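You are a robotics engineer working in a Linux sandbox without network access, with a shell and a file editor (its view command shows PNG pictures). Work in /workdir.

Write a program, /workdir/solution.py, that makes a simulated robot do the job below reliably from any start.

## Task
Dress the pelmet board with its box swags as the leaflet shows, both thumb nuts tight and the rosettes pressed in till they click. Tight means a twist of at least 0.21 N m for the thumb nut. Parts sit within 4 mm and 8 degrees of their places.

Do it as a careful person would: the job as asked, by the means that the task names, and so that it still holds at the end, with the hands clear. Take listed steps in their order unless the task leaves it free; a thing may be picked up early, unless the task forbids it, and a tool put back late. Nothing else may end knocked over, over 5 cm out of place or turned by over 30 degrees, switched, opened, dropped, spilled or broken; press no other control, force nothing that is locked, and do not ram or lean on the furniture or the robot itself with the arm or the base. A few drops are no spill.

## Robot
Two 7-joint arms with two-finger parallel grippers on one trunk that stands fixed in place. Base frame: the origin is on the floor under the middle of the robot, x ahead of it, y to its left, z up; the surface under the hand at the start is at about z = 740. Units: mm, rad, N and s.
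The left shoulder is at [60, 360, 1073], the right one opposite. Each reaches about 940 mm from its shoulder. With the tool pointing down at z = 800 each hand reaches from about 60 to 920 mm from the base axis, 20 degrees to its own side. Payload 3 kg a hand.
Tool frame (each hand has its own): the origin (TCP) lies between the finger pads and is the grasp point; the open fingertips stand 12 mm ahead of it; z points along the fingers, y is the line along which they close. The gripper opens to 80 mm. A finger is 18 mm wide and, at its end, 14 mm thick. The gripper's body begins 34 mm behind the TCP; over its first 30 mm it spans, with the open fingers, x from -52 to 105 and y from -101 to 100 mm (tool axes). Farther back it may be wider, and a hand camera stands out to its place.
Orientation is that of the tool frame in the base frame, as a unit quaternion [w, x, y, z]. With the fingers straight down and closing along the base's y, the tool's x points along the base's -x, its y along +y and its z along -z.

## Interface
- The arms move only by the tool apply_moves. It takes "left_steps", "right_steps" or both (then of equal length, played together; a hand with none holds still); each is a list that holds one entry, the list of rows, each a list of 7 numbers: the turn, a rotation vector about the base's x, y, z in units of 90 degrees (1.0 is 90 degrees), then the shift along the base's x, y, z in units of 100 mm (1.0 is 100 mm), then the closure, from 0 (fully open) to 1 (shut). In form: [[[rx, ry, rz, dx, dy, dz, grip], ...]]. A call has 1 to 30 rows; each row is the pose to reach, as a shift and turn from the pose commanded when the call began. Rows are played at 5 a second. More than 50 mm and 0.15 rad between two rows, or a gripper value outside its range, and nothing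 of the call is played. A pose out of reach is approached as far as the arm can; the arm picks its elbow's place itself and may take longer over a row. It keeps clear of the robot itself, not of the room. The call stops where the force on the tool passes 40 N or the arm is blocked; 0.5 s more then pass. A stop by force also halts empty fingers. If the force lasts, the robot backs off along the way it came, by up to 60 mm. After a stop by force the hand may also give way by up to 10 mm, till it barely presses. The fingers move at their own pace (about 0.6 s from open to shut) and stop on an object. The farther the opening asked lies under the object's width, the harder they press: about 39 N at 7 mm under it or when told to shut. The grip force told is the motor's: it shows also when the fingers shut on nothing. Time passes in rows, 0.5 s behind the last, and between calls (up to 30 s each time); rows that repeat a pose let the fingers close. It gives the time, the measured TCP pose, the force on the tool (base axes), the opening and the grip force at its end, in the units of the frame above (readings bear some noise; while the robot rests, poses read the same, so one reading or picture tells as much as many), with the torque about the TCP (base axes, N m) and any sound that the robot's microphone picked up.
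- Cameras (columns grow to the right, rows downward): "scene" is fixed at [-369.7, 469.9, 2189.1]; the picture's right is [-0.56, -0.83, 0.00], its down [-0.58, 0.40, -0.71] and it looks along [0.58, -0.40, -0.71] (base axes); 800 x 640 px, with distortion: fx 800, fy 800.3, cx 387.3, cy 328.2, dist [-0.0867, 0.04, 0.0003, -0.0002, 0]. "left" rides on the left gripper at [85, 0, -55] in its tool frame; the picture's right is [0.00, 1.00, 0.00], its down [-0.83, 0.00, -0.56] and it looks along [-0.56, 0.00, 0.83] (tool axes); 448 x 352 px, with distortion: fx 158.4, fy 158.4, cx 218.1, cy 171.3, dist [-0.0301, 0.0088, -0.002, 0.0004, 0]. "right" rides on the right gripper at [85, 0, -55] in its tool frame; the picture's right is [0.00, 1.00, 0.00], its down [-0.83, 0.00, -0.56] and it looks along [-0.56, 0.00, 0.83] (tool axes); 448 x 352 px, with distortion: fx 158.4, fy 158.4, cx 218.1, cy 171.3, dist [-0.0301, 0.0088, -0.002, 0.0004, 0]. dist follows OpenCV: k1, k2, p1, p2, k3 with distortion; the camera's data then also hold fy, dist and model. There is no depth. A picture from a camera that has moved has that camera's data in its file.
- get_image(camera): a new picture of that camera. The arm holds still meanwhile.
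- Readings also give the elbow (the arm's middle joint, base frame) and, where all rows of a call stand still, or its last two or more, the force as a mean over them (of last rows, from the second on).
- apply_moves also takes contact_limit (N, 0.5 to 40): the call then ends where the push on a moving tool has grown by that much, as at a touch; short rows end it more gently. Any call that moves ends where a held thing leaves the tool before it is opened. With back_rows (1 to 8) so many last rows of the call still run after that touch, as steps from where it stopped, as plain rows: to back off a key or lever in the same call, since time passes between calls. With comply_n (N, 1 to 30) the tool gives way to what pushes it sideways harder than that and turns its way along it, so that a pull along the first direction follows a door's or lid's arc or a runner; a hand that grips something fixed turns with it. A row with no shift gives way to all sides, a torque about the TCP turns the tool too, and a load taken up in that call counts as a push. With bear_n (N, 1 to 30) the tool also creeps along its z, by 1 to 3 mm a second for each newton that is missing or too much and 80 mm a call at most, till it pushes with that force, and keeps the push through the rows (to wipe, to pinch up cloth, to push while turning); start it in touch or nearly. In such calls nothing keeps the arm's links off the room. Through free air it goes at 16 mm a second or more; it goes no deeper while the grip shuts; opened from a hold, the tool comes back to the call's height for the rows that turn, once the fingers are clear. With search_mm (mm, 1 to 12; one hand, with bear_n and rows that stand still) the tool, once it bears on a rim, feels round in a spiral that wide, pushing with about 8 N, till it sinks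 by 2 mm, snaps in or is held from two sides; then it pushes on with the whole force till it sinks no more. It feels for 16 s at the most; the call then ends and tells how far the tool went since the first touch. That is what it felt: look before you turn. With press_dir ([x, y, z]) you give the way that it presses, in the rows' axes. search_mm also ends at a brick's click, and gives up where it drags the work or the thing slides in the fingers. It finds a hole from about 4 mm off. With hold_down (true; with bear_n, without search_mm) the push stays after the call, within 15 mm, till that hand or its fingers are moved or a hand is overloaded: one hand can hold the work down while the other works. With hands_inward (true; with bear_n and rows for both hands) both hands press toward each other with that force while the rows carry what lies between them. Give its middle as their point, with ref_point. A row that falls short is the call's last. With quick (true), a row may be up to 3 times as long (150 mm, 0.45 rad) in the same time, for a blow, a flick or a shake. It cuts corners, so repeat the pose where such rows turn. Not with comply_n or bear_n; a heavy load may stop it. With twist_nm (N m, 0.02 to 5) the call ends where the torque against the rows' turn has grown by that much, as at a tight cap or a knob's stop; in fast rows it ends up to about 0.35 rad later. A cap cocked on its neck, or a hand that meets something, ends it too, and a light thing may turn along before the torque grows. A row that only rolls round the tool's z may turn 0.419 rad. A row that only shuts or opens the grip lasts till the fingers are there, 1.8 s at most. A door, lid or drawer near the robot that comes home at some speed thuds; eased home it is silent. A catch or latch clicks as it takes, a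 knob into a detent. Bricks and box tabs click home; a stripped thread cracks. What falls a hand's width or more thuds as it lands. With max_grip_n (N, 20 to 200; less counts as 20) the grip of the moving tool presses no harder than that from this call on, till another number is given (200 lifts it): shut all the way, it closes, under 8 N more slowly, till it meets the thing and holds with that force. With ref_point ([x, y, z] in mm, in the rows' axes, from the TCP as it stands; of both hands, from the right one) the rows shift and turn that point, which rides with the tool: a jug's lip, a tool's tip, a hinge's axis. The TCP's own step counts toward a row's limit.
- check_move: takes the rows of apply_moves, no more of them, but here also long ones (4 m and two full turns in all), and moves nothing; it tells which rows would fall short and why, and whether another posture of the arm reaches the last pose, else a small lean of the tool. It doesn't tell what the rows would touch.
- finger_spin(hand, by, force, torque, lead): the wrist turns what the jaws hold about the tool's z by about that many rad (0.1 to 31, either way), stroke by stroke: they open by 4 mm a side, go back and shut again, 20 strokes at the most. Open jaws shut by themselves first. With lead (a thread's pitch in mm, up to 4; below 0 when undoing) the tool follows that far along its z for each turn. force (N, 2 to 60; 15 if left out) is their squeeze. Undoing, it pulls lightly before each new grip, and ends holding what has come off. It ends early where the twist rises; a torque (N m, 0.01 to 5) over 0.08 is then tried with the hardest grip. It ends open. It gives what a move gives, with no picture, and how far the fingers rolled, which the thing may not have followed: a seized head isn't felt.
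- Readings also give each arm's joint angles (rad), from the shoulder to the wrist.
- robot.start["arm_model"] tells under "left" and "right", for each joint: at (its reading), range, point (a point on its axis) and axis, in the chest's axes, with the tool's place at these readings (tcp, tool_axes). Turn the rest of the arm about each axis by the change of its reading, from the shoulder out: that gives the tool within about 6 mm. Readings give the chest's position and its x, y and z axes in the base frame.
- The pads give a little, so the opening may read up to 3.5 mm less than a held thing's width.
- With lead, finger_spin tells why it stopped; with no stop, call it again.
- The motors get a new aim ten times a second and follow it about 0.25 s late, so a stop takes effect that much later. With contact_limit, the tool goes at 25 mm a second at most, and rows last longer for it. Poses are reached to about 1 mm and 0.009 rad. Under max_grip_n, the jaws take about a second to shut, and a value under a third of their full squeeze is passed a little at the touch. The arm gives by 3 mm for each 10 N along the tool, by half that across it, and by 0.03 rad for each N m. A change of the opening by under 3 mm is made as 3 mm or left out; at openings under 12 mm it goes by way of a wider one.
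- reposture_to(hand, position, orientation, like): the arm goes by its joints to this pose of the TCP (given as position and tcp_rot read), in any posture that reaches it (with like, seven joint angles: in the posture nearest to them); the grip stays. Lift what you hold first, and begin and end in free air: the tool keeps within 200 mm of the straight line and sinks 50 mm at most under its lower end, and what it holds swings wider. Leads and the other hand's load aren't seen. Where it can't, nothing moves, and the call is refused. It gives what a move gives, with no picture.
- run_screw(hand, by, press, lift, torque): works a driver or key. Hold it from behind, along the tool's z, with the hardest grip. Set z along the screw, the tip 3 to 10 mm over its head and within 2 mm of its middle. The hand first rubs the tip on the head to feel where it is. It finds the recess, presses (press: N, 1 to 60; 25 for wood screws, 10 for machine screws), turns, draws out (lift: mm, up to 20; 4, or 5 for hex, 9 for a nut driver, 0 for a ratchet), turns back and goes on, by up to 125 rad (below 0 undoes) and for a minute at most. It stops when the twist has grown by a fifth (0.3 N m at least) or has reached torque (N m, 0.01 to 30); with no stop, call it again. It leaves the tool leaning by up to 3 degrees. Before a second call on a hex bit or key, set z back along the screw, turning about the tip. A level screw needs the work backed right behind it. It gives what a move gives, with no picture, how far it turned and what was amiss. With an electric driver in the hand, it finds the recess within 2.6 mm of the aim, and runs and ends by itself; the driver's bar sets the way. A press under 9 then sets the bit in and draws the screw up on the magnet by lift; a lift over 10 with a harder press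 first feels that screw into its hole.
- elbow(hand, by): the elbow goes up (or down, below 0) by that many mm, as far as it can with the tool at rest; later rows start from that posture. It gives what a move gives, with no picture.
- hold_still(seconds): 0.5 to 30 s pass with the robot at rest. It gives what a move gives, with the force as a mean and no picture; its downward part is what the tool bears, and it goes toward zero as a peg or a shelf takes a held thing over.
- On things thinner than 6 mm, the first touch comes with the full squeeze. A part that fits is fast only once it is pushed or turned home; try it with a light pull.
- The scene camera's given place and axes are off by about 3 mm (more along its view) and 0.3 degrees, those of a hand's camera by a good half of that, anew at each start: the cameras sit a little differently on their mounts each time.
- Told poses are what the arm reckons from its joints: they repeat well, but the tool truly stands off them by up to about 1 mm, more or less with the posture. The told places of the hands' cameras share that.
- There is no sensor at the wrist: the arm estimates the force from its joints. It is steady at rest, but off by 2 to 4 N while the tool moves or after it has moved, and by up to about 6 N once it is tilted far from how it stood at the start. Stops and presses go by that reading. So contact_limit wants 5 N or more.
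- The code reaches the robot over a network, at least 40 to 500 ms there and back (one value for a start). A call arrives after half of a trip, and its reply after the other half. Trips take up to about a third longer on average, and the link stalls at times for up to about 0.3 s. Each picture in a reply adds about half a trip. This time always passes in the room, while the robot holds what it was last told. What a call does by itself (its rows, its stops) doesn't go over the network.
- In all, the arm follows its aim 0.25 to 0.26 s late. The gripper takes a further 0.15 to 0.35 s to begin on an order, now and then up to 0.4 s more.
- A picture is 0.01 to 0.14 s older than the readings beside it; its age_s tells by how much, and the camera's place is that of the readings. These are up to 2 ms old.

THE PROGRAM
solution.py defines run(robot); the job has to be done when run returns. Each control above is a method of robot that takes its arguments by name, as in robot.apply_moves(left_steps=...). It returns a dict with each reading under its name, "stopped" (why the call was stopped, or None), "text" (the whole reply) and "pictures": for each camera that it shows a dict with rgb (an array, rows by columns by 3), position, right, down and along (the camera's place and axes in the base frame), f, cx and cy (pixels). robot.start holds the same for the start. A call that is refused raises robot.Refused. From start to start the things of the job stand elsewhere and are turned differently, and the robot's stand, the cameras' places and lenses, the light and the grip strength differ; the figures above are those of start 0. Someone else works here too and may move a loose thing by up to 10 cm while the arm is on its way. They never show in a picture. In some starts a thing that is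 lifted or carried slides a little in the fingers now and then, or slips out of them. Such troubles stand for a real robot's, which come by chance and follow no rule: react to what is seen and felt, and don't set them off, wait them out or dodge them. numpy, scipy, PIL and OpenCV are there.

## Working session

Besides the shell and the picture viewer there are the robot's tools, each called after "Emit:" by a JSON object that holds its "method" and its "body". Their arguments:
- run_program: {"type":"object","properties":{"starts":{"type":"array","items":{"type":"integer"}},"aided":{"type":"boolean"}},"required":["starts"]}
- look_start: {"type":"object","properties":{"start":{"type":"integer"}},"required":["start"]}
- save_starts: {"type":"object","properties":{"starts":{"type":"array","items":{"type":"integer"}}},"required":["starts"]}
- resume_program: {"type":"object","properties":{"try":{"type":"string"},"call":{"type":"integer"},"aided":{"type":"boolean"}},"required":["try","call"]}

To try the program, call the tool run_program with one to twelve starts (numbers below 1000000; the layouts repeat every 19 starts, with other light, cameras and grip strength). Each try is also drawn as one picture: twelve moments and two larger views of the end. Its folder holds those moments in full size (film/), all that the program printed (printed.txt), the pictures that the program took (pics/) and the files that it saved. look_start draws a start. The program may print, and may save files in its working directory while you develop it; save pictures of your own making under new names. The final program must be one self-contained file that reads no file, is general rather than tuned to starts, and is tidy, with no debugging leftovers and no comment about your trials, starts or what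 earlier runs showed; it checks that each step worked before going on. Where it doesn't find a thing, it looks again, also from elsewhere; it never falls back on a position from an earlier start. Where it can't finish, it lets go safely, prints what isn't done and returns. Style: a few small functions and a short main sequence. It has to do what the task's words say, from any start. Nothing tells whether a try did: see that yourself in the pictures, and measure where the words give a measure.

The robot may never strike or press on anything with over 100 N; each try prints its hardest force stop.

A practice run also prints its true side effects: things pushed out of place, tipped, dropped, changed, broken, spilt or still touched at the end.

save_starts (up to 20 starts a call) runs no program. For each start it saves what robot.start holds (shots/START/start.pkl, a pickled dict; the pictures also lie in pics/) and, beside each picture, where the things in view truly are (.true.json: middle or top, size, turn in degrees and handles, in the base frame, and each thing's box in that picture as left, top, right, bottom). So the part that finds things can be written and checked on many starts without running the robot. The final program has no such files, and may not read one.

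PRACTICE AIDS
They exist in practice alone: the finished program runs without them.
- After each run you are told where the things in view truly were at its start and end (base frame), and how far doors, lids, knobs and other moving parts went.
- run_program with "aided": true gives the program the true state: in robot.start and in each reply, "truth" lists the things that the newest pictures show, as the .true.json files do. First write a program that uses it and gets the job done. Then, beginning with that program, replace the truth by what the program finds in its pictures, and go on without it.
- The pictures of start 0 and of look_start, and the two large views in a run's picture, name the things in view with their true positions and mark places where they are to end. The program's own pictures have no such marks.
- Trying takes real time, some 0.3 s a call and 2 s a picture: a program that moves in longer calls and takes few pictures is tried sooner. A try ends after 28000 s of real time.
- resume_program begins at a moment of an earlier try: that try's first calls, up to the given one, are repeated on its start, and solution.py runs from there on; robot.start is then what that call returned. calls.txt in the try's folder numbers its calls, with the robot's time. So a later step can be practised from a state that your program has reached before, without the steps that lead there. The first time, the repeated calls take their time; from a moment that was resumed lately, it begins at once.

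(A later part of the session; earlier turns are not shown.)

```bash
cd /workdir; cat src/p5.py
```

```text
# ---------------------------------------------------------------- fallen parts

SWING_Z = SAFE_Z + 150    # parts are turned over at this height
PAD_PLANE = twist((0, 0, 0, 90, 0, 0))
OPEN_X = -140             # midway between the drapes and the table's edge
WAYS_OUT = (0, 0, 10), (-25, 0, 10), (-50, 0, 0), (-50, 0, 25), (-90, 0, 15), (-45, 45, 10), (-45, -45, 10), (-130, 0, 15)


def sight(view, kind, parts):
    """A view with its clues to a part, given the other parts that are known."""
    return view, clues(view, kind, bodies(parts))


def close_stands(bench, spot, obstacles):
    """Places for a look at a spot from the front and from either side, as low as the hand can safely go."""
    for aside in (0, -120, 120):
        way_down = bench.board @ [pose(min(spot[0], -120), spot[1] + aside, z) for z in range(130, -130, -20)]
        free = (clearance(hand(80), way_down @ DOWN, obstacles) > 14) & (way_down[:, 2, 3] > bench.board[2, 3] + spot[2] + 50)
        yield way_down[max(np.cumprod(free).sum() - 2, 0)]


def find_fallen(bench, kind, side):
    """Looks along the whole bench for a part that may lie any way. Returns its pose, the sights and all other parts."""
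    views, parts = [], [*bench.placed, (LEAFLET, bench.board)]
    taken = [kind.name] + [other.name for other, _ in parts]
    for y in (400, 110, -110, -400):
        views.append(bench.look_out(-130 if abs(y) < 250 else -100, y))
        stored = (STRIP, NUT) if abs(y) < 250 else (SWAG, BELL, TAILS[np.sign(y)], ROSETTE)
        parts += [(other, T) for other in stored if other.name not in taken or side * y < -250 or other is ROSETTE
                  for T in bench.spot(other, views[-1], y)]
    sights = [sight(view, kind, parts) for view in views]
    spots = carry(bench.board, box(range(-240, 120, 10), range(-620, 620, 10), np.arange(TABLE_Z, 50, 10)))
    part, _ = match(sights, kind, guesses(sights, kind, spots), bench.obstacles(parts))
    for stand in close_stands(bench, bench.local(part @ pose(*middle(kind))), bench.obstacles([*parts, (kind, part)])):
        with suppress(Trouble):
            sights.append(sight(bench.look_from(stand), kind, parts))
    part, quality = match(sights, kind, np.r_[turns(kind, part), guesses(sights, kind, spots)], bench.obstacles(parts))
    if quality < 0.22:
        raise Trouble(f'the {kind.name} is not to be found on the bench')
    return part, sights, parts


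def way_in(part, route, grip):
    """Where the tool goes, from high up to just before the grip."""
    return [route[2] @ grip.tool] + [T @ grip.tool @ pose(z=-WAY_IN) for T in (route[1], part)]


def way_out(bench, kind, part, grip, obstacles, margin, outs=WAYS_OUT):
    """A route that draws a part out of its corner and lifts it clear of everything; or None."""
    tool = part @ grip.tool
    for back, out in product((20, 8), outs @ bench.board[:3, :3].T):
        first = pose(*-back * tool[:3, 2]) @ part
        route = [first, pose(*out) @ first, pose(*out[:2], SWING_Z - tool[2, 3]) @ first]
        way = np.array([pose(*out * share) @ first for share in (0, 0.3, 0.6)] + [raised(route[1], z) for z in range(0, 250, 20)])
        room = clearance(kind.body, way, obstacles)
        if room.min() > -5 and room[4:].min() > 10 and clearance(hand(grip.width), way @ grip.tool, obstacles).min() > margin:
            return route if grip.arm.reaches(*way_in(part, route, grip), tool) else None


def meeting(*grips):
    """A pose of the part at which both arms reach their grips, coming down from either side; or None."""
    right, left = [grip.tool for grip in sorted(grips, key=lambda grip: grip.arm.side)]
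    half = np.arccos(np.clip(left[:3, 2] @ right[:3, 2], -1, 1)) / 2
    ways = [(0, -side * np.sin(half), -np.cos(half)) for side in SIDES] + [(0, 0, 0.01)]
    for pitch in (-20, -45, 5) if half > 0.4 else ():
        turn = Rotation.align_vectors(ways, [left[:3, 2], right[:3, 2], right[:3, 0] + 0.9 * left[:3, 0]])[0]
        place = pose(610, 0, SWING_Z, pitch=pitch) @ framed((0, 0, 0), turn.as_matrix().T) @ pose(*-(left + right)[:3, 3] / 2)
        if all(grip.arm.reaches(place @ grip.tool @ pose(z=-130), place @ grip.tool) for grip in grips):
            return place


def plan(bench, kind, part, goals, obstacles):
    """Grips that lead to one of the goal grips, by turns of either arm, and the way out for the first of them."""
    def room(beside):
        return clearance(hand(widths), tools, [carry(beside.tool, solid) for solid in hand(beside.width)])

    def best(arm, merits, count):
        return [Grip(arm, tools[i], widths[i]) for i in np.argsort(-merits)[:count] if merits[i] > 0]

    def chains(margin):
        yield from ([goal] for goal in goals if clearance(hand(goal.width), (part @ goal.tool)[None], obstacles) > margin)
        picks = (free > margin) * (upright > 0.3) * (free.clip(None, 10) + 10 * upright + 6 * firm)
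        for goal in goals:
            yield from ([pick, goal] for pick in best(bench.other(goal.arm), (picks + room(goal)) * (picks * (room(goal) - 6) > 0), 12))
        for goal in goals:
            for pick in best(goal.arm, picks, 12):
                between = (np.minimum(room(goal), room(pick)) - 6) * firm * (widths + 20)
                yield from ([pick, grip, goal] for grip in best(bench.other(goal.arm), between, 6))

    tools, widths, firm = square_grips(kind)
    free, upright = clearance(hand(widths), part @ tools, obstacles), -(part @ tools)[:, 2, 2]
    for margin in (4, 1):
        for chain in chains(margin):
            if chain[0].arm.reaches(part @ chain[0].tool) and all(meeting(*pair) is not None for pair in zip(chain, chain[1:])):
                if route := way_out(bench, kind, part, chain[0], obstacles, margin):
                    return chain, route
    into_the_open = box([OPEN_X - bench.local(part @ pose(*middle(kind)))[0]], (0, -50, 50), (5, 25))
    nearer_first = sorted(bench.arms, key=lambda arm: norm(part[:3, 3] - arm.shoulder))
    for (tool, width), arm in product(loose_grips(kind, part, obstacles), nearer_first):
        if route := way_out(bench, kind, part, Grip(arm, tool, width, True), obstacles, 1, into_the_open):
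            return [Grip(arm, tool, width, True)], route
    raise Trouble(f'the {kind.name} lies out of reach')


def hand_over(load, grip, parts):
    """Passes a part to the other hand."""
    place, giver = meeting(load.grip, grip), load.arm
    load.swing(place)
    grip.arm.open()
    grip.arm.swing(place @ grip.tool @ pose(z=-130))
    try:
        views = [giver.look(), grip.arm.look()]
        grip.arm.move(place @ grip.tool @ pose(z=-WAY_IN), stride=15)
        views.append(grip.arm.look())
        for view in views[1:]:
            view.in_front += views[0].in_front
        place = recheck(load.squeezed(), place, [sight(view, load.kind, parts) for view in views], giver.tool @ PAD_PLANE)
        close = fit(views[-1], load.squeezed().shape, place, SHAKY)
        if grip.tool[2, 2] < -0.8 and is_a(load.kind, views[-1], close):
            place = close.pose
        grip.arm.creep(place @ grip.tool @ pose(z=-WAY_IN))
        taken = Load(load.kind, place, grip)
        taken.origin = None
        load.release()
    finally:
        idle = grip.arm if giver.load else giver
        idle.open()
        idle.move(idle.tool @ pose(z=-130), stride=15)
        idle.park()
    return taken


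def retrieve(bench, kind, goals, place):
    """Takes up a fallen part, passes it from hand to hand till one of the goal grips has it, and brings it to a place."""
    part, sights, parts = find_fallen(bench, kind, np.sign(round(bench.local(place)[1])))
    over = at_height(place @ pose(-90), SWING_Z)
    goals = [goal for goal in goals if goal.arm.reaches(over @ goal.tool, place @ goal.tool)] or [bench.choose(goals, place)]
    (pick, *further), route = plan(bench, kind, part, goals, bench.obstacles(parts))
    arm = pick.arm
    bench.other(arm).park()
    arm.open()
    arm.rise()
    way = way_in(part, route, pick)
    arm.swing(way[0])
    try:
        for goal in way[1:]:
            arm.move(goal, stride=15, contact_limit=15)
        sights = sights[-2:] + [sight(arm.look(), kind, parts)]
        load = Load(kind, recheck(kind, part, sights, pose(*carry(part, middle(kind))[0])), pick)
    except Trouble:
        for goal in reversed(way):
            arm.move(goal, stride=15)
        raise
    load.carry(*route[:2 if pick.loose else 3], contact_limit=20)
    if pick.loose:
        load.let_go()
        raise Trouble(f'the {kind.name} had to be drawn out of a corner')
    for grip in further:
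        load = hand_over(load, grip, parts)
    load.swing(over)
    load.carry(place)
    return load
```

```bash
cd /workdir; cat src/p3.py
```

```text
# ---------------------------------------------------------------- arms

DOWN = np.diag([-1.0, 1.0, -1.0, 1.0])    # fingers down, closing along y, the camera nearest the robot
SAFE_Z = LEDGE_Z + 110                    # from here up, hand and load clear everything on the bench
NEAREST, EASY_REACH = 320, 700
GIVE = 0.3                                # mm that the arm yields for each newton


class Trouble(Exception):
    """A step did not work."""


class Lost(Trouble):
    """A part does not lie as it was stored."""


class Arm:
    """One arm with its gripper and camera."""

    def __init__(self, robot, name, sounds):
        self.robot, self.name, self.side, self.sounds = robot, name, 1 if name == 'left' else -1, sounds
        start = robot.start
        self.model, self.chest = start['arm_model'][name], framed(start['chest position'], start['chest axes'])
        self.shoulder, self.tip = carry(self.chest, self.model['point'])[0], framed(self.model['tcp'], self.model['tool_axes'])
        self.closure, self.load, self.wary, self.eye_errors = 0.0, None, False, []
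        self.read(start)
        self.picture = start['pictures'][name]
        self.mount = inv(camera_pose(self.picture)) @ self.tool

    def read(self, reply):
        self.reply, self.opening, self.angles = reply, reply[self.name + '_opening'], reply[self.name + '_joint angles']
        self.tool = pose(*reply[self.name + '_position'])
        self.tool[:3, :3] = Rotation.from_quat(np.roll(reply[self.name + '_tcp_rot'], -1)).as_matrix()
        self.sounds.append(str(reply.get('heard')))

    def call(self, control, **arguments):
        self.read(getattr(self.robot, control)(**arguments))
        return self.reply.get('stopped')

    def stretch(self, goal):
        """How far the wrist has to be from the shoulder for this pose of the tool."""
        wrist = goal[:3, 3] - 207 * goal[:3, 2] - self.shoulder
        along = wrist @ goal[:3, 2]
        return np.hypot(norm(wrist - along * goal[:3, 2]) - 88, along)

    def tool_at(self, angles):
        T = self.chest
        for point, axis, turn in zip(self.model['point'], self.model['axis'], angles - self.model['at']):
            joint = np.eye(4)
            joint[:3, :3] = cv2.Rodrigues(turn * np.array(axis))[0]
            joint[:3, 3] = point - joint[:3, :3] @ point
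            T = T @ joint
        return T @ self.tip

    def posture(self, goal, last=None):
        """Joint angles that reach a pose with ease, close to the last ones if these are given; or None."""
        def miss(angles):
            return np.r_[((self.tool_at(angles) - goal)[:3] * (50, 50, 50, 1)).ravel(), 0.3 * (angles - home)[:6]]

        home, (low, high) = self.model['at'], np.transpose(self.model['range'])
        for seed in [last] if last else [home[:6] + [roll] for roll in (-2.2, 0.6)]:
            if 235 < self.stretch(goal) < EASY_REACH + 10:
                found = least_squares(miss, seed, bounds=(low + 0.2, high - 0.2), max_nfev=40)
                if norm(found.fun[:12]) < 0.5 and abs(found.x[2]) < 1 and not (last and abs(found.x - last).max() > 1.1):
                    return found.x.tolist()

    def reaches(self, *goals):
        """Whether it can go from one of the poses to the next without changing its posture much."""
        angles = None
        return all(angles := self.posture(goal, angles) for goal in goals)

    def view(self):
        """The last picture. The open pads in it show how the camera really sits."""
        if self.opening > 79.5:
            plain, along = View(self.picture), np.array(self.picture['along'])
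            seeds = [pose(*depth * along) @ self.tool @ pose(*self.eye_error()) for depth in (0, -6, 6, -12, 12)]
            pads = max((fit(plain, OPEN_PADS, seed, SHIFTED) for seed in seeds), key=lambda found: found.shares.sum())
            if pads.shares.min() > 0.45:
                self.eye_errors.append((inv(self.tool) @ pads.pose)[:3, 3])
        pads = [carry(self.tool, finger) for finger in fingers(self.opening)]
        return View(self.picture, -self.tool[:3, :3] @ self.eye_error(), pads)

    def eye_error(self):
        return np.median(self.eye_errors, axis=0) if self.eye_errors else np.zeros(3)

    def look(self):
        self.picture = self.robot.get_image(camera=self.name)['pictures'][self.name]
        self.tool = camera_pose(self.picture) @ self.mount
        return self.view()

    def shift(self, shift=(0, 0, 0), turn=(0, 0, 0), rows=1, **options):
        """One straight move from the commanded pose; returns why it was stopped, if it was."""
        whole = np.r_[np.divide(turn, 90), np.divide(shift, 100)]
        path = [(whole * min(row / rows, 1)).tolist() + [self.closure] for row in range(1, rows + 2)]
        return self.call('apply_moves', **{self.name + '_steps': [path]}, **options)

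    def move(self, goal, stride=40, **options):
        """Goes straight to a pose. Once it has run into something, it always feels its way."""
        if self.wary:
            options.setdefault('contact_limit', 20)
        for _ in range(2):
            shift, turn = gap(self.tool, goal)
            rows = int(max(norm(shift) / stride, norm(turn) / 7)) + 1
            legs = rows // 29 + 1
            for _ in range(legs):
                if stopped := self.shift(shift / legs, turn / legs, rows // legs + (legs > 1), **options):
                    self.wary |= 'passed its limit' in stopped
                    raise Trouble(stopped.split(';')[0])
            if distance(self.tool, goal) < 6:
                return
        raise Trouble(f'the {self.name} hand cannot reach')

    def swing(self, goal):
        """Goes by the joints, a stretch at a time, through free air to a pose that may be turned any way."""
        start, end = self.angles, self.posture(goal)
        if not end:
            return self.move(goal)
        lowest = min(self.tool[2, 3], goal[2, 3])
        path = np.linspace(start, end, int(abs(np.subtract(end, start)).max()) + 2)[1:]
        for angles, T in zip(path, [*map(self.tool_at, path[:-1]), goal]):
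            T = raised(T, max(lowest - T[2, 3], 0))
            turn = np.roll(Rotation.from_matrix(T[:3, :3]).as_quat(), 1)
            try:
                stopped = self.call('reposture_to', hand=self.name, position=T[:3, 3].tolist(),
                                    orientation=turn.tolist(), like=angles.tolist())
            except self.robot.Refused:
                stopped = self.move(T)
            if stopped:
                raise Trouble(stopped.split(';')[0])

    def creep(self, goal):
        """A slow move close to things, which ends at a touch."""
        self.move(goal, stride=5, contact_limit=10)

    def settle(self, goal, lever=30):
        """Takes out the last half millimetre, also for points a lever's length from the fingers."""
        for _ in range(10):
            shift, turn = gap(self.tool, goal)
            if norm(shift[:2]) + lever * abs(np.radians(turn[2])) < 0.45:
                return
            self.shift(shift / 2, turn / 2)

    def sink(self, depth, force=7):
        """Goes down till it touches."""
        return self.shift((0, 0, -depth), rows=min(round(depth), 29), contact_limit=force)

    def bear(self, force, **options):
        """Presses straight down, then eases off."""
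        if not self.shift(rows=8, bear_n=force, press_dir=[0, 0, -1], **options):
            self.shift((0, 0, force * GIVE))

    def travel(self, goal):
        """Goes up, across and down. A half turn goes the way that keeps the camera on the arm's own side."""
        self.rise()
        over = self.above(goal)
        if self.tool[2, 2] > -0.8 or abs(self.angles[2]) > 1.3:
            self.swing(raised(over, 60))
        elif norm(gap(self.tool, over)[1]) > 135:
            self.move(self.tool @ pose(yaw=self.side * (90 if self.camera_is_near() else -90)))
        self.move(over)
        if distance(over, goal) > 0:
            self.move(goal, stride=30, contact_limit=20)

    def outward(self, T):
        """The pose, moved far enough from the shoulder for the elbow to fold."""
        out = T[:2, 3] - self.shoulder[:2]
        return pose(*out * max(NEAREST / norm(out) - 1, 0)) @ T

    def above(self, T):
        return at_height(self.outward(T), max(SAFE_Z, T[2, 3]))

    def camera_is_near(self):
        return self.tool[:2, 0] @ (self.tool[:2, 3] - self.shoulder[:2]) < 0

    def rise(self):
        if self.tool[2, 3] < SAFE_Z - 5:
            self.move(self.above(self.tool))

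    def park(self):
        goal = pose(*self.shoulder + (340, 200 * self.side, 110)) @ DOWN
        if distance(self.tool, goal) > 10:
            self.travel(goal)

    def open(self, opening=80):
        closure = max(1 - opening / 80, 0.0)
        if closure != self.closure:
            self.closure = closure
            self.shift()
```

```bash
cd /workdir; cat src/p4.py
```

```text
# ---------------------------------------------------------------- the bench

TRIES = 4
TABLE_LOOKOUTS = [(-130, 0), (-130, 110), (-130, -110), (-60, 0)]

Grip = namedtuple('Grip', 'arm tool width loose', defaults=[False])    # tool: its pose in the frame of the part


def rack_lookouts(*sides):
    return [(x, side * y) for x, y in ((-60, 400), (-130, 330), (-40, 520)) for side in sides]


class Bench:
    """Both arms, what is known of the things on the bench, and the search for stored parts."""

    def __init__(self, robot):
        self.sounds = []
        self.arms = [Arm(robot, name, self.sounds) for name in ('right', 'left')]
        self.board, self.racks, self.placed = None, [], []

    def local(self, T):
        return (inv(self.board) @ T)[:3, 3]

    def count(self, kind):
        return sum(other is kind for other, _ in self.placed)

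    def clicked(self):
        return any('snap' in sound for sound in self.sounds)

    def other(self, arm):
        return self.arms[arm is self.arms[0]]

    def obstacles(self, parts=()):
        """The solids of the bench, of the parts in place and of further parts, each a kind and a pose."""
        return [carry(self.board, solid) for solid in FIXTURES] + self.racks + bodies([*self.placed, *parts])

    def for_both(self, tool, width=0):
        return [Grip(arm, tool, width) for arm in self.arms]

    def choose(self, grips, *places):
        """The first of the nearer arm's grips that reaches all places easily. The other arm makes way."""
        def effort(grip):
            return (max(EASY_REACH, *(grip.arm.stretch(T @ grip.tool) for T in places)),
                    max(norm(T[:3, 3] - grip.arm.shoulder) for T in places))

        grip = min(grips, key=effort)
        self.other(grip.arm).park()
        return grip

    def look_from(self, place):
        arm = self.choose(self.for_both(DOWN), place).arm
        arm.open()
        arm.travel(place @ DOWN)
        return arm.look()

    def first_views(self):
        yield from [arm.view() for arm in self.arms]
        for yaw in (0, -45, 45, -90, 90):
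            yield self.look_from(pose(yaw=yaw) @ pose(520, 0, SAFE_Z + 140))

    def find_board(self):
        """Finds the long red strip from afar, then the row of pegs behind it."""
        level = pose(z=LEDGE_Z + STRIP.rest)
        for view in self.first_views():
            strip = search(view, STRIP.shape[:1], level, (-200, 900), (-900, 900), np.arange(-90, 90, 3), cell=5)[0]
            if strip.shares[0] < 0.7:
                continue
            near = at_height(strip.pose, LEDGE_Z)
            if near[:2, 0] @ near[:2, 3] < 0:
                near = near @ pose(-26, yaw=180)
            for x in (30, -30):
                view = self.look_from(near @ pose(x, 0, 130))
                pegs = search(view, peg_shape(PEG_YS), near, (-40, 260), (-160, 160), np.arange(-30, 31))[0]
                if pegs.shares.mean() > 0.7:
                    self.board = pegs.pose
                    return
        raise Trouble('the board is not to be seen')

    def look_out(self, x, y):
        return self.look_from(self.board @ pose(x, y, 150 if abs(y) > 250 else 110))

    def spot(self, kind, view, y):
        """Poses of the stored parts of a kind that a view from that far along the board shows."""
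        area = ((-260, -25), (y - 300, y + 300)) if abs(y) < 250 else ((-300, 150), np.sign(y) * np.r_[250, 700])
        fits = search(view, kind.shape, raised(self.board, kind.rest), *area, kind.yaws)
        found = [part.pose for part in fits if is_a(kind, view, part)][:1 if kind is STRIP else 2]
        self.racks += [carry(part, solid) for part in found for solid in kind.rack]
        return found

    def find(self, kind, lookouts, count=1):
        """Poses of the stored parts of a kind; looks from one place after another till it sees enough."""
        found = []
        for x, y in lookouts:
            found = max(self.spot(kind, self.look_out(x, y), y), found, key=len)
            if len(found) >= count:
                break
        if not found:
            raise Lost(f'no {kind.name} is to be seen')
        return found[:count]


def bodies(parts):
    return [carry(T, solid) for kind, T in parts for solid in kind.body]


def is_a(kind, view, part):
    """Whether a fit is good. From above, a tail looks much like the bell, and wood much like brass."""
    outline, (rim, *marks) = kind.shape[0], part.shares
    if kind is BELL and fit(view, TAILS[1].shape, part.pose, LYING).shares[0] > rim:
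        return False
    if outline.colour == 'gold' and view.tint(carry(part.pose, [0.7 * outline.points]), 'gilt').mean() < 0.5:
        return False
    if kind is STRIP or kind is STANDING_NUT:
        return rim > 0.5
    return rim > 0.45 and rim + (np.mean(marks) - 0.1 if kind is ROSETTE else min(marks)) > 1.15


def home_in(arm, kind, part, stand):
    """Looks at a part from close by (stand: the tool's pose in its frame) till it is seen to lie still."""
    arm.travel(part @ stand)
    for _ in range(TRIES):
        view = arm.look()
        close = fit(view, kind.shape, part, LYING)
        if not is_a(kind, view, close):
            break
        if distance(close.pose, part) < 4:
            return close.pose
        part = close.pose
        arm.creep(part @ stand)
    raise Lost(f'the {kind.name} is not where it was')


def check_placed(arm, kind, seat):
    """Rises from a part that it has let go, and sees whether that sits in its place."""
    arm.move(raised(arm.tool, 45), stride=15)
    placed = fit(arm.look(), kind.shape, seat, SEATED)
    if placed.shares[:3].mean() < 0.45 or distance(placed.pose, seat) > 3:
        raise Trouble(f'the {kind.name} does not sit in its place')


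# ---------------------------------------------------------------- a part in the hand

SLIDES = [pose()] + [slide for side in SIDES for slide in (
    pose(pitch=6 * side), pose(5 * side), pose(z=5 * side), pose(pitch=12 * side), pose(yaw=6 * side))]


class Load:
    """Grips a part from close by. It then knows how that lies in the fingers, and the way it has come."""

    def __init__(self, kind, part, grip, touch=False):
        self.kind, self.origin, self.route, self.grip = kind, part, [], grip
        self.arm, self.held = grip.arm, inv(grip.tool)
        self.arm.open(grip.width + PLAY)
        self.arm.creep(raised(self.goal(part), 6 * touch))
        if touch:
            self.arm.sink(12, force=5)
        self.held[::2, 3] = (inv(self.arm.tool) @ part)[::2, 3]
        self.arm.open(0)
        self.arm.load = self
        if not self.in_fingers():
            self.release(PLAY)
            self.arm.move(self.arm.tool @ pose(z=-WAY_IN), stride=15)
            raise Lost(f'the fingers missed the {kind.name}')

    def in_fingers(self):
        width = self.grip.width
        least = 1 if self.grip.loose else width / 3 if self.kind is ROSETTE else 0.75 * width - 4
        return least < self.arm.opening < width + 8

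    def squeezed(self):
        """The part as it is in the fingers: the soft rosette gives."""
        squash = min(self.arm.opening / self.grip.width, 1) if self.kind is ROSETTE else 1
        change = inv(self.held) @ np.diag([1, squash, 1, 1]) @ self.held
        return self.kind._replace(shape=moved(change, self.kind.shape), body=[carry(change, solid) for solid in self.kind.body])

    def goal(self, place):
        """The tool's pose that brings the part to a place."""
        return place @ inv(self.held)

    def carry(self, *places, **options):
        """Takes the part along a route, the first leg slowly."""
        for place in places:
            self.arm.move(self.goal(place), stride=35 if self.route else 5, **options)
            self.route.append(place)

    def swing(self, place):
        """Turns the part over in free air, from where there is no straight way back."""
        self.arm.swing(self.goal(place))
        self.origin, self.route = None, [place]

    def release(self, play=9):
        self.arm.load = None
        self.arm.open(max(self.grip.width, self.arm.opening) + play)

    def set_down(self, place):
        self.arm.move(raised(self.goal(place), 16), stride=10, contact_limit=10)
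        self.let_go()

    def let_go(self):
        self.arm.sink(29)
        self.release()
        self.arm.move(self.arm.tool @ pose(z=-30), stride=15)

    def put_back(self, board):
        """Takes the part back the way it came, or else lays it where the table is bare."""
        if not self.in_fingers():
            return self.release()
        for place in reversed(self.route):
            self.arm.move(self.goal(place), stride=25)
        if self.origin is not None:
            return self.set_down(self.origin)
        over = board @ pose(-130, 80 * self.arm.side, 280) @ DOWN
        if self.kind.cloth is not None or not self.arm.reaches(over):
            over = board @ pose(-70, 530 * self.arm.side, 280, yaw=65 * self.arm.side) @ pose(pitch=-35) @ DOWN
        self.arm.swing(over)
        with suppress(Trouble):
            self.arm.creep(at_height(over, board[2, 3] + TABLE_Z + 20))
        self.release()
        self.arm.move(self.arm.tool @ pose(z=-30), stride=15)

    def measure(self, view):
        """Sees how the part lies in the fingers now. A hint of a slide is trusted less than the grip."""
        tool, shape, fits = self.arm.tool, moved(self.held, self.squeezed().shape), []
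        for slide in SLIDES if self.in_fingers() else ():
            fits.append(fit(view, shape, tool @ slide, HELD))
            best = max(fits, key=lambda found: found.shares.sum())
            rim, *marks = best.shares
            if rim > 0.4 and rim + max(marks) > 1.3 or rim + sum(marks) > (1.35 if self.kind is ROSETTE else 1.75):
                slide = norm(carry(best.pose, shape[0].points) - carry(tool, shape[0].points), axis=1).max()
                if slide < 2.5 and self.kind is not STRIP:
                    best = fit(view, shape, tool, FIRM)
                self.held = inv(tool) @ best.pose @ self.held
                return
        raise Trouble(f'the {self.kind.name} is no longer as it was gripped')

    def height_over(self, seat, span):
        """Of the higher one of two points a span to either side of the origin."""
        return carry(inv(seat) @ self.arm.tool @ self.held, box([0], (-span, span)))[:, 2].max()

    def put_on(self, locate, engage, span=0):
        """Measures part and seat from the route's end and lowers the part, which engages that far over its seat."""
        arm = self.arm
        for _ in range(TRIES):
            view = arm.look()
            self.measure(view)
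            seat = locate(view)
            arm.move(raised(self.goal(seat), engage + 8), stride=10, contact_limit=10)
            arm.move(raised(self.goal(seat), engage + 3), stride=3)
            arm.settle(raised(self.goal(seat), engage + 3), 4 + 1.5 * span)
            if self.lower(seat, engage, span):
                return seat
            arm.move(raised(self.goal(seat), engage + 12), stride=5)
            arm.move(self.goal(self.route[-1]), stride=15)
        raise Trouble(f'the {self.kind.name} does not go on')

    def lower(self, seat, engage, span):
        """Lowers the part, feeling round for the way where it rests on a rim. Returns whether it went on."""
        level = engage - 7 if self.kind is STRIP else -3
        self.arm.sink(self.height_over(seat, 0) - level, force=11)
        if self.kind is not STRIP and self.height_over(seat, 0) > 3.5:
            self.arm.bear(8, search_mm=3)
        if span:
            self.measure(self.arm.look())
        return self.height_over(seat, span) < max(level, 0) + 3.5
```

```bash
cd /workdir; cat src/p1.py src/p1b.py
```

```text
"""Dresses the pelmet board: swags, bell, tails, cover strip, thumb nuts, rosettes.

Poses are 4x4 matrices in the base frame (mm, degrees). In the frame of the board and of each
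part, x points to the back, y along the board and z up.
"""
from collections import namedtuple
from contextlib import suppress
from itertools import product

import cv2
import numpy as np
from numpy.linalg import inv, norm
from scipy.ndimage import map_coordinates
from scipy.optimize import least_squares
from scipy.spatial import ConvexHull
from scipy.spatial.transform import Rotation


# ---------------------------------------------------------------- geometry

def pose(x=0.0, y=0.0, z=0.0, yaw=0.0, pitch=0.0):
    """A shift, then a pitch about y, then a yaw about the pitched z."""
    T = np.eye(4)
    T[:3, :3] = Rotation.from_euler('YZ', [pitch, yaw], degrees=True).as_matrix()
    T[:3, 3] = x, y, z
    return T


def twist(step):
    """The pose for a shift (mm) and a rotation vector (degrees)."""
    T = pose(*step[:3])
    T[:3, :3] = Rotation.from_rotvec(step[3:], degrees=True).as_matrix()
    return T


def framed(origin, axes):
    T = pose(*origin)
    T[:3, :3] = Rotation.from_matrix(np.transpose(axes)).as_matrix()
    return T


def carry(T, points):
    return np.asarray(points, float) @ T[..., :3, :3].swapaxes(-1, -2) + T[..., None, :3, 3]


def gap(start, goal):
    """The shift and the turn (degrees) from one pose to another, in base axes."""
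    turn = Rotation.from_matrix(goal[:3, :3] @ start[:3, :3].T).as_rotvec(degrees=True)
    return goal[:3, 3] - start[:3, 3], turn


def distance(start, goal):
    return norm(goal[:3, 3] - start[:3, 3])


def raised(T, height):
    return pose(z=height) @ T


def at_height(T, z):
    return raised(T, z - T[2, 3])


def heading(T):
    return np.degrees(np.arctan2(T[1, 0], T[0, 0]))


def box(xs, ys, zs=(0,)):
    return np.array([(x, y, z) for x in xs for y in ys for z in zs], float)


def ring(x, y, z, radius):
    a = np.linspace(0, 2 * np.pi, 20, endpoint=False)
    return np.c_[x + radius * np.cos(a), y + radius * np.sin(a), np.full_like(a, z)]


# ---------------------------------------------------------------- shapes

Outline = namedtuple('Outline', 'points colour sign')    # convex; sign -1 for a hole
# rest and yaws: the height of its origin and the turns that it may have where it is stored.
# body and rack: convex solids. cloth: the red of its drape.
Kind = namedtuple('Kind', 'name shape rest body cloth rack yaws', defaults=(None, (), range(-40, 41, 5)))


def drapery(name, rest, length, depth, pitch, drape, cloth, rack):
    """A swag, tail or bell. The origin is on top of the plate that it hangs by, between the holes."""
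    plate = box((11.2 - depth, 11.2), (-length / 2, length / 2), (0, -11.2))
    holes = [Outline(ring(0, side * pitch / 2, 0, 4.3), 'lit red', -1) for side in SIDES]
    return Kind(name, [Outline(plate, 'red', 1)] + holes, rest, [drape, plate], cloth, rack)


def moved(T, shape):
    return [outline._replace(points=carry(T, outline.points)) for outline in shape]


def slab(xs, corners):
    return np.array([(x, y, z) for x in xs for y, z in corners], float)


def round_brass(*levels):
    return Outline(np.vstack([ring(0, 0, z, radius) for z, radius in levels]), 'gold', 1)


def peg_shape(ys):
    levels = (0, 3.8), (7.3, 3.8), (9.5, 2.6)
    return [Outline(np.vstack([ring(0, y, z, r) for z, r in levels]), 'brown', 1) for y in ys]


def strip_shape(stud=0):
    """The origin is on top, between the round holes; studs may stand out of these."""
    bores = [np.vstack([ring(0, side * STUD_Y, 0, 4.6), ring(0, side * STUD_Y, stud, 3.7)]) for side in SIDES]
    sockets = [box((-4.2, 4.2), (-4.2, 4.2)) + (SOCKET_X, side * SOCKET_Y, 0) for side in SIDES]
    return [Outline(box((-39, 13), (-236.3, 236.3)), 'red', 1)] + [Outline(hole, 'red', -1) for hole in bores + sockets]


def rosette_shape():
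    """Arm, disc and button; the origin is on the arm, over its peg."""
    def upright(*rings):
        return np.vstack([ring(0, -8.2, x, r)[:, [2, 0, 1]] for x, r in rings])
    return [Outline(box((-45, 7.4), (-6.9, 6.9)), 'gilt', 1),
            Outline(upright((-46.6, 20.5), (-51.6, 20.5)), 'gold', 1),
            Outline(upright((-55.4, 6.4), (-57.7, 3.8)), 'red', 1)]


# The board's frame has its origin on the ledge, in the middle of the row of pegs.
SIDES = 1, -1
LEDGE_Z = 924.6                      # above the floor
PEG_YS = [side * y for y in (18, 82, 146, 184, 220) for side in SIDES]
SWAG_Y, TAIL_Y = 114, 202
STUD_X, STUD_Y = 27.3, 110
SOCKET_X, SOCKET_Y = -24.8, 202.2    # the square holes, in the strip's frame
PLATE_SEAT, STRIP_SEAT = 11, 22.3    # heights of their tops over the ledge
NUT_SEAT, ROSETTE_SEAT = 15, 4       # heights of their tops over the strip

TABLE_Z = -184.6

SWAG_CLOTH = np.array([(x, y, z) for y in np.linspace(-109, 109, 7)
                       for x in (-15, y * y / 2100 - 26) for z in (-12, y * y / 165 - 130)])
SWAG_DRAPE = np.array([(x, y, z) for y in np.linspace(-111, 111, 7)
                       for x in (-13, y * y / 1250 - 31.5) for z in (-11, y * y / 185 - 131)])
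TAIL_DRAPE = slab((-34, -24), [(-31.5, -11), (31.5, -11), (31.5, -168), (-31.5, -82)])
TAIL_CLOTH = slab((-32.5, -27), [(-28.5, -11), (29, -11), (29, -158), (-28.5, -80)])
BELL_CONE = np.array([(-24 - depth * np.sin(a), width * np.cos(a), z) for a in np.linspace(0, np.pi, 5)
                      for depth, width, z in ((9, 19, -11), (16, 30, -111))])
SWAG_RACK = [box((-11, 11), (y - 11, y + 11), (0, -141)) for y in (-32, 32)] + [box((-11, 35), (-45, 45), (-132, -141))]
TALL_RACK = [box((-24, 11), (-32, 32), (0, -177)), box((-24, 32), (-32, 32), (-160, -177))]

SWAG = drapery('swag', -44.3, 104.4, 34, 64, SWAG_DRAPE, SWAG_CLOTH, SWAG_RACK)
BELL = drapery('bell', -8.3, 58, 48.4, 36, BELL_CONE, BELL_CONE, TALL_RACK)
TAILS = {side: drapery('tail', -8.3, 64.4, 50, 36, TAIL_DRAPE * (1, side, 1), TAIL_CLOTH * (1, side, 1), TALL_RACK)
         for side in SIDES}
STRIP = Kind('cover strip', strip_shape(), -164, [box((-39, 13), (-236, 236), (0, -11))], yaws=range(-40, 41, 2))
NUT_DISC, NUT_HOLE = round_brass((0, 14.7), (-9, 14.7)), Outline(ring(0, 0, 0, 3.8), 'lit gold', -1)
NUT = Kind('thumb nut', [NUT_DISC, NUT_HOLE], -171, [NUT_DISC.points[::2] * (1, 1, 4 / 3)], yaws=[0])
UPTURNED_NUT = NUT._replace(shape=[round_brass((0, 7.5), (-6.3, 14.7), (-15, 14.7)), NUT_HOLE])
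STANDING_NUT = NUT._replace(shape=moved(pose(-4.5, pitch=-90), [NUT_DISC, round_brass((-7, 7), (-15, 7))]),
                            yaws=range(0, 360, 15))
ROSETTE = Kind('rosette', rosette_shape(), -102.3,
               [box((-45, 7.4), (-6.9, 6.9), (0, -3)), rosette_shape()[1].points[::2], box((-3.7, 3.7), (-3.7, 3.7), (-3, -12.5))],
               rack=[box((-56, 16), (-36, 36), (-30, -83)), box((-38, 16), (-36, 36), (-3, -83))])
LEAFLET = Kind('leaflet', [], 0, [box((110, 200), (-300, 300), (-20, 400))])    # its red drawings are no parts

# The table, the board, its stand and the battens that the strip lies on.
FIXTURES = [box((-229, 600), (-700, 650), (TABLE_Z - 60, TABLE_Z)), box((-13, 70), (-238, 238), (-60, 12)),
            box((-12, 78), (-193, 193), (TABLE_Z, -169))]
FIXTURES += [box(xs, (side * y - half, side * y + half), zs) for side in SIDES for xs, y, half, zs in (
    ((20, 46), 140, 13, (-169, -60)), ((-144, -28), 146, 11, (TABLE_Z, -175)), ((23, 32), STUD_Y, 4, (12, 39)))]

PAD_RIM = np.array([(6.2, 51, 12.5), (6.0, 40.2, 12.2), (2.4, 37, 7.0), (-0.5, 37, 2.9),
                    (-6.2, 39.6, -5.4), (-6.3, 47.9, -5.6), (-1.0, 55.6, 2.1)])
OPEN_PADS = [Outline(PAD_RIM * (1, side, 1), 'dark', 1) for side in SIDES]    # in the tool's frame
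FINGER = np.vstack([box((-9, 9), (0, 14), (12, -6)), box((-9, 9), (14, 36), [-34])])
PALM = [box((-26, 26), (-101, 101), (-34, -105)), box((-54, 0), (-18, 18), (-40, -80)),
        box((62, 105), (-22, 22), (-38, -80)), box((0, 90), (-22, 22), (-70, -130)),
        box((-48, 48), (-48, 48), (-105, -220)), np.vstack([ring(-41, -41, z, 32)[::2] for z in (-108, -150)])]
PLAY = 18      # the fingers come in so much wider than the part
WAY_IN = 45    # and from so far off
```

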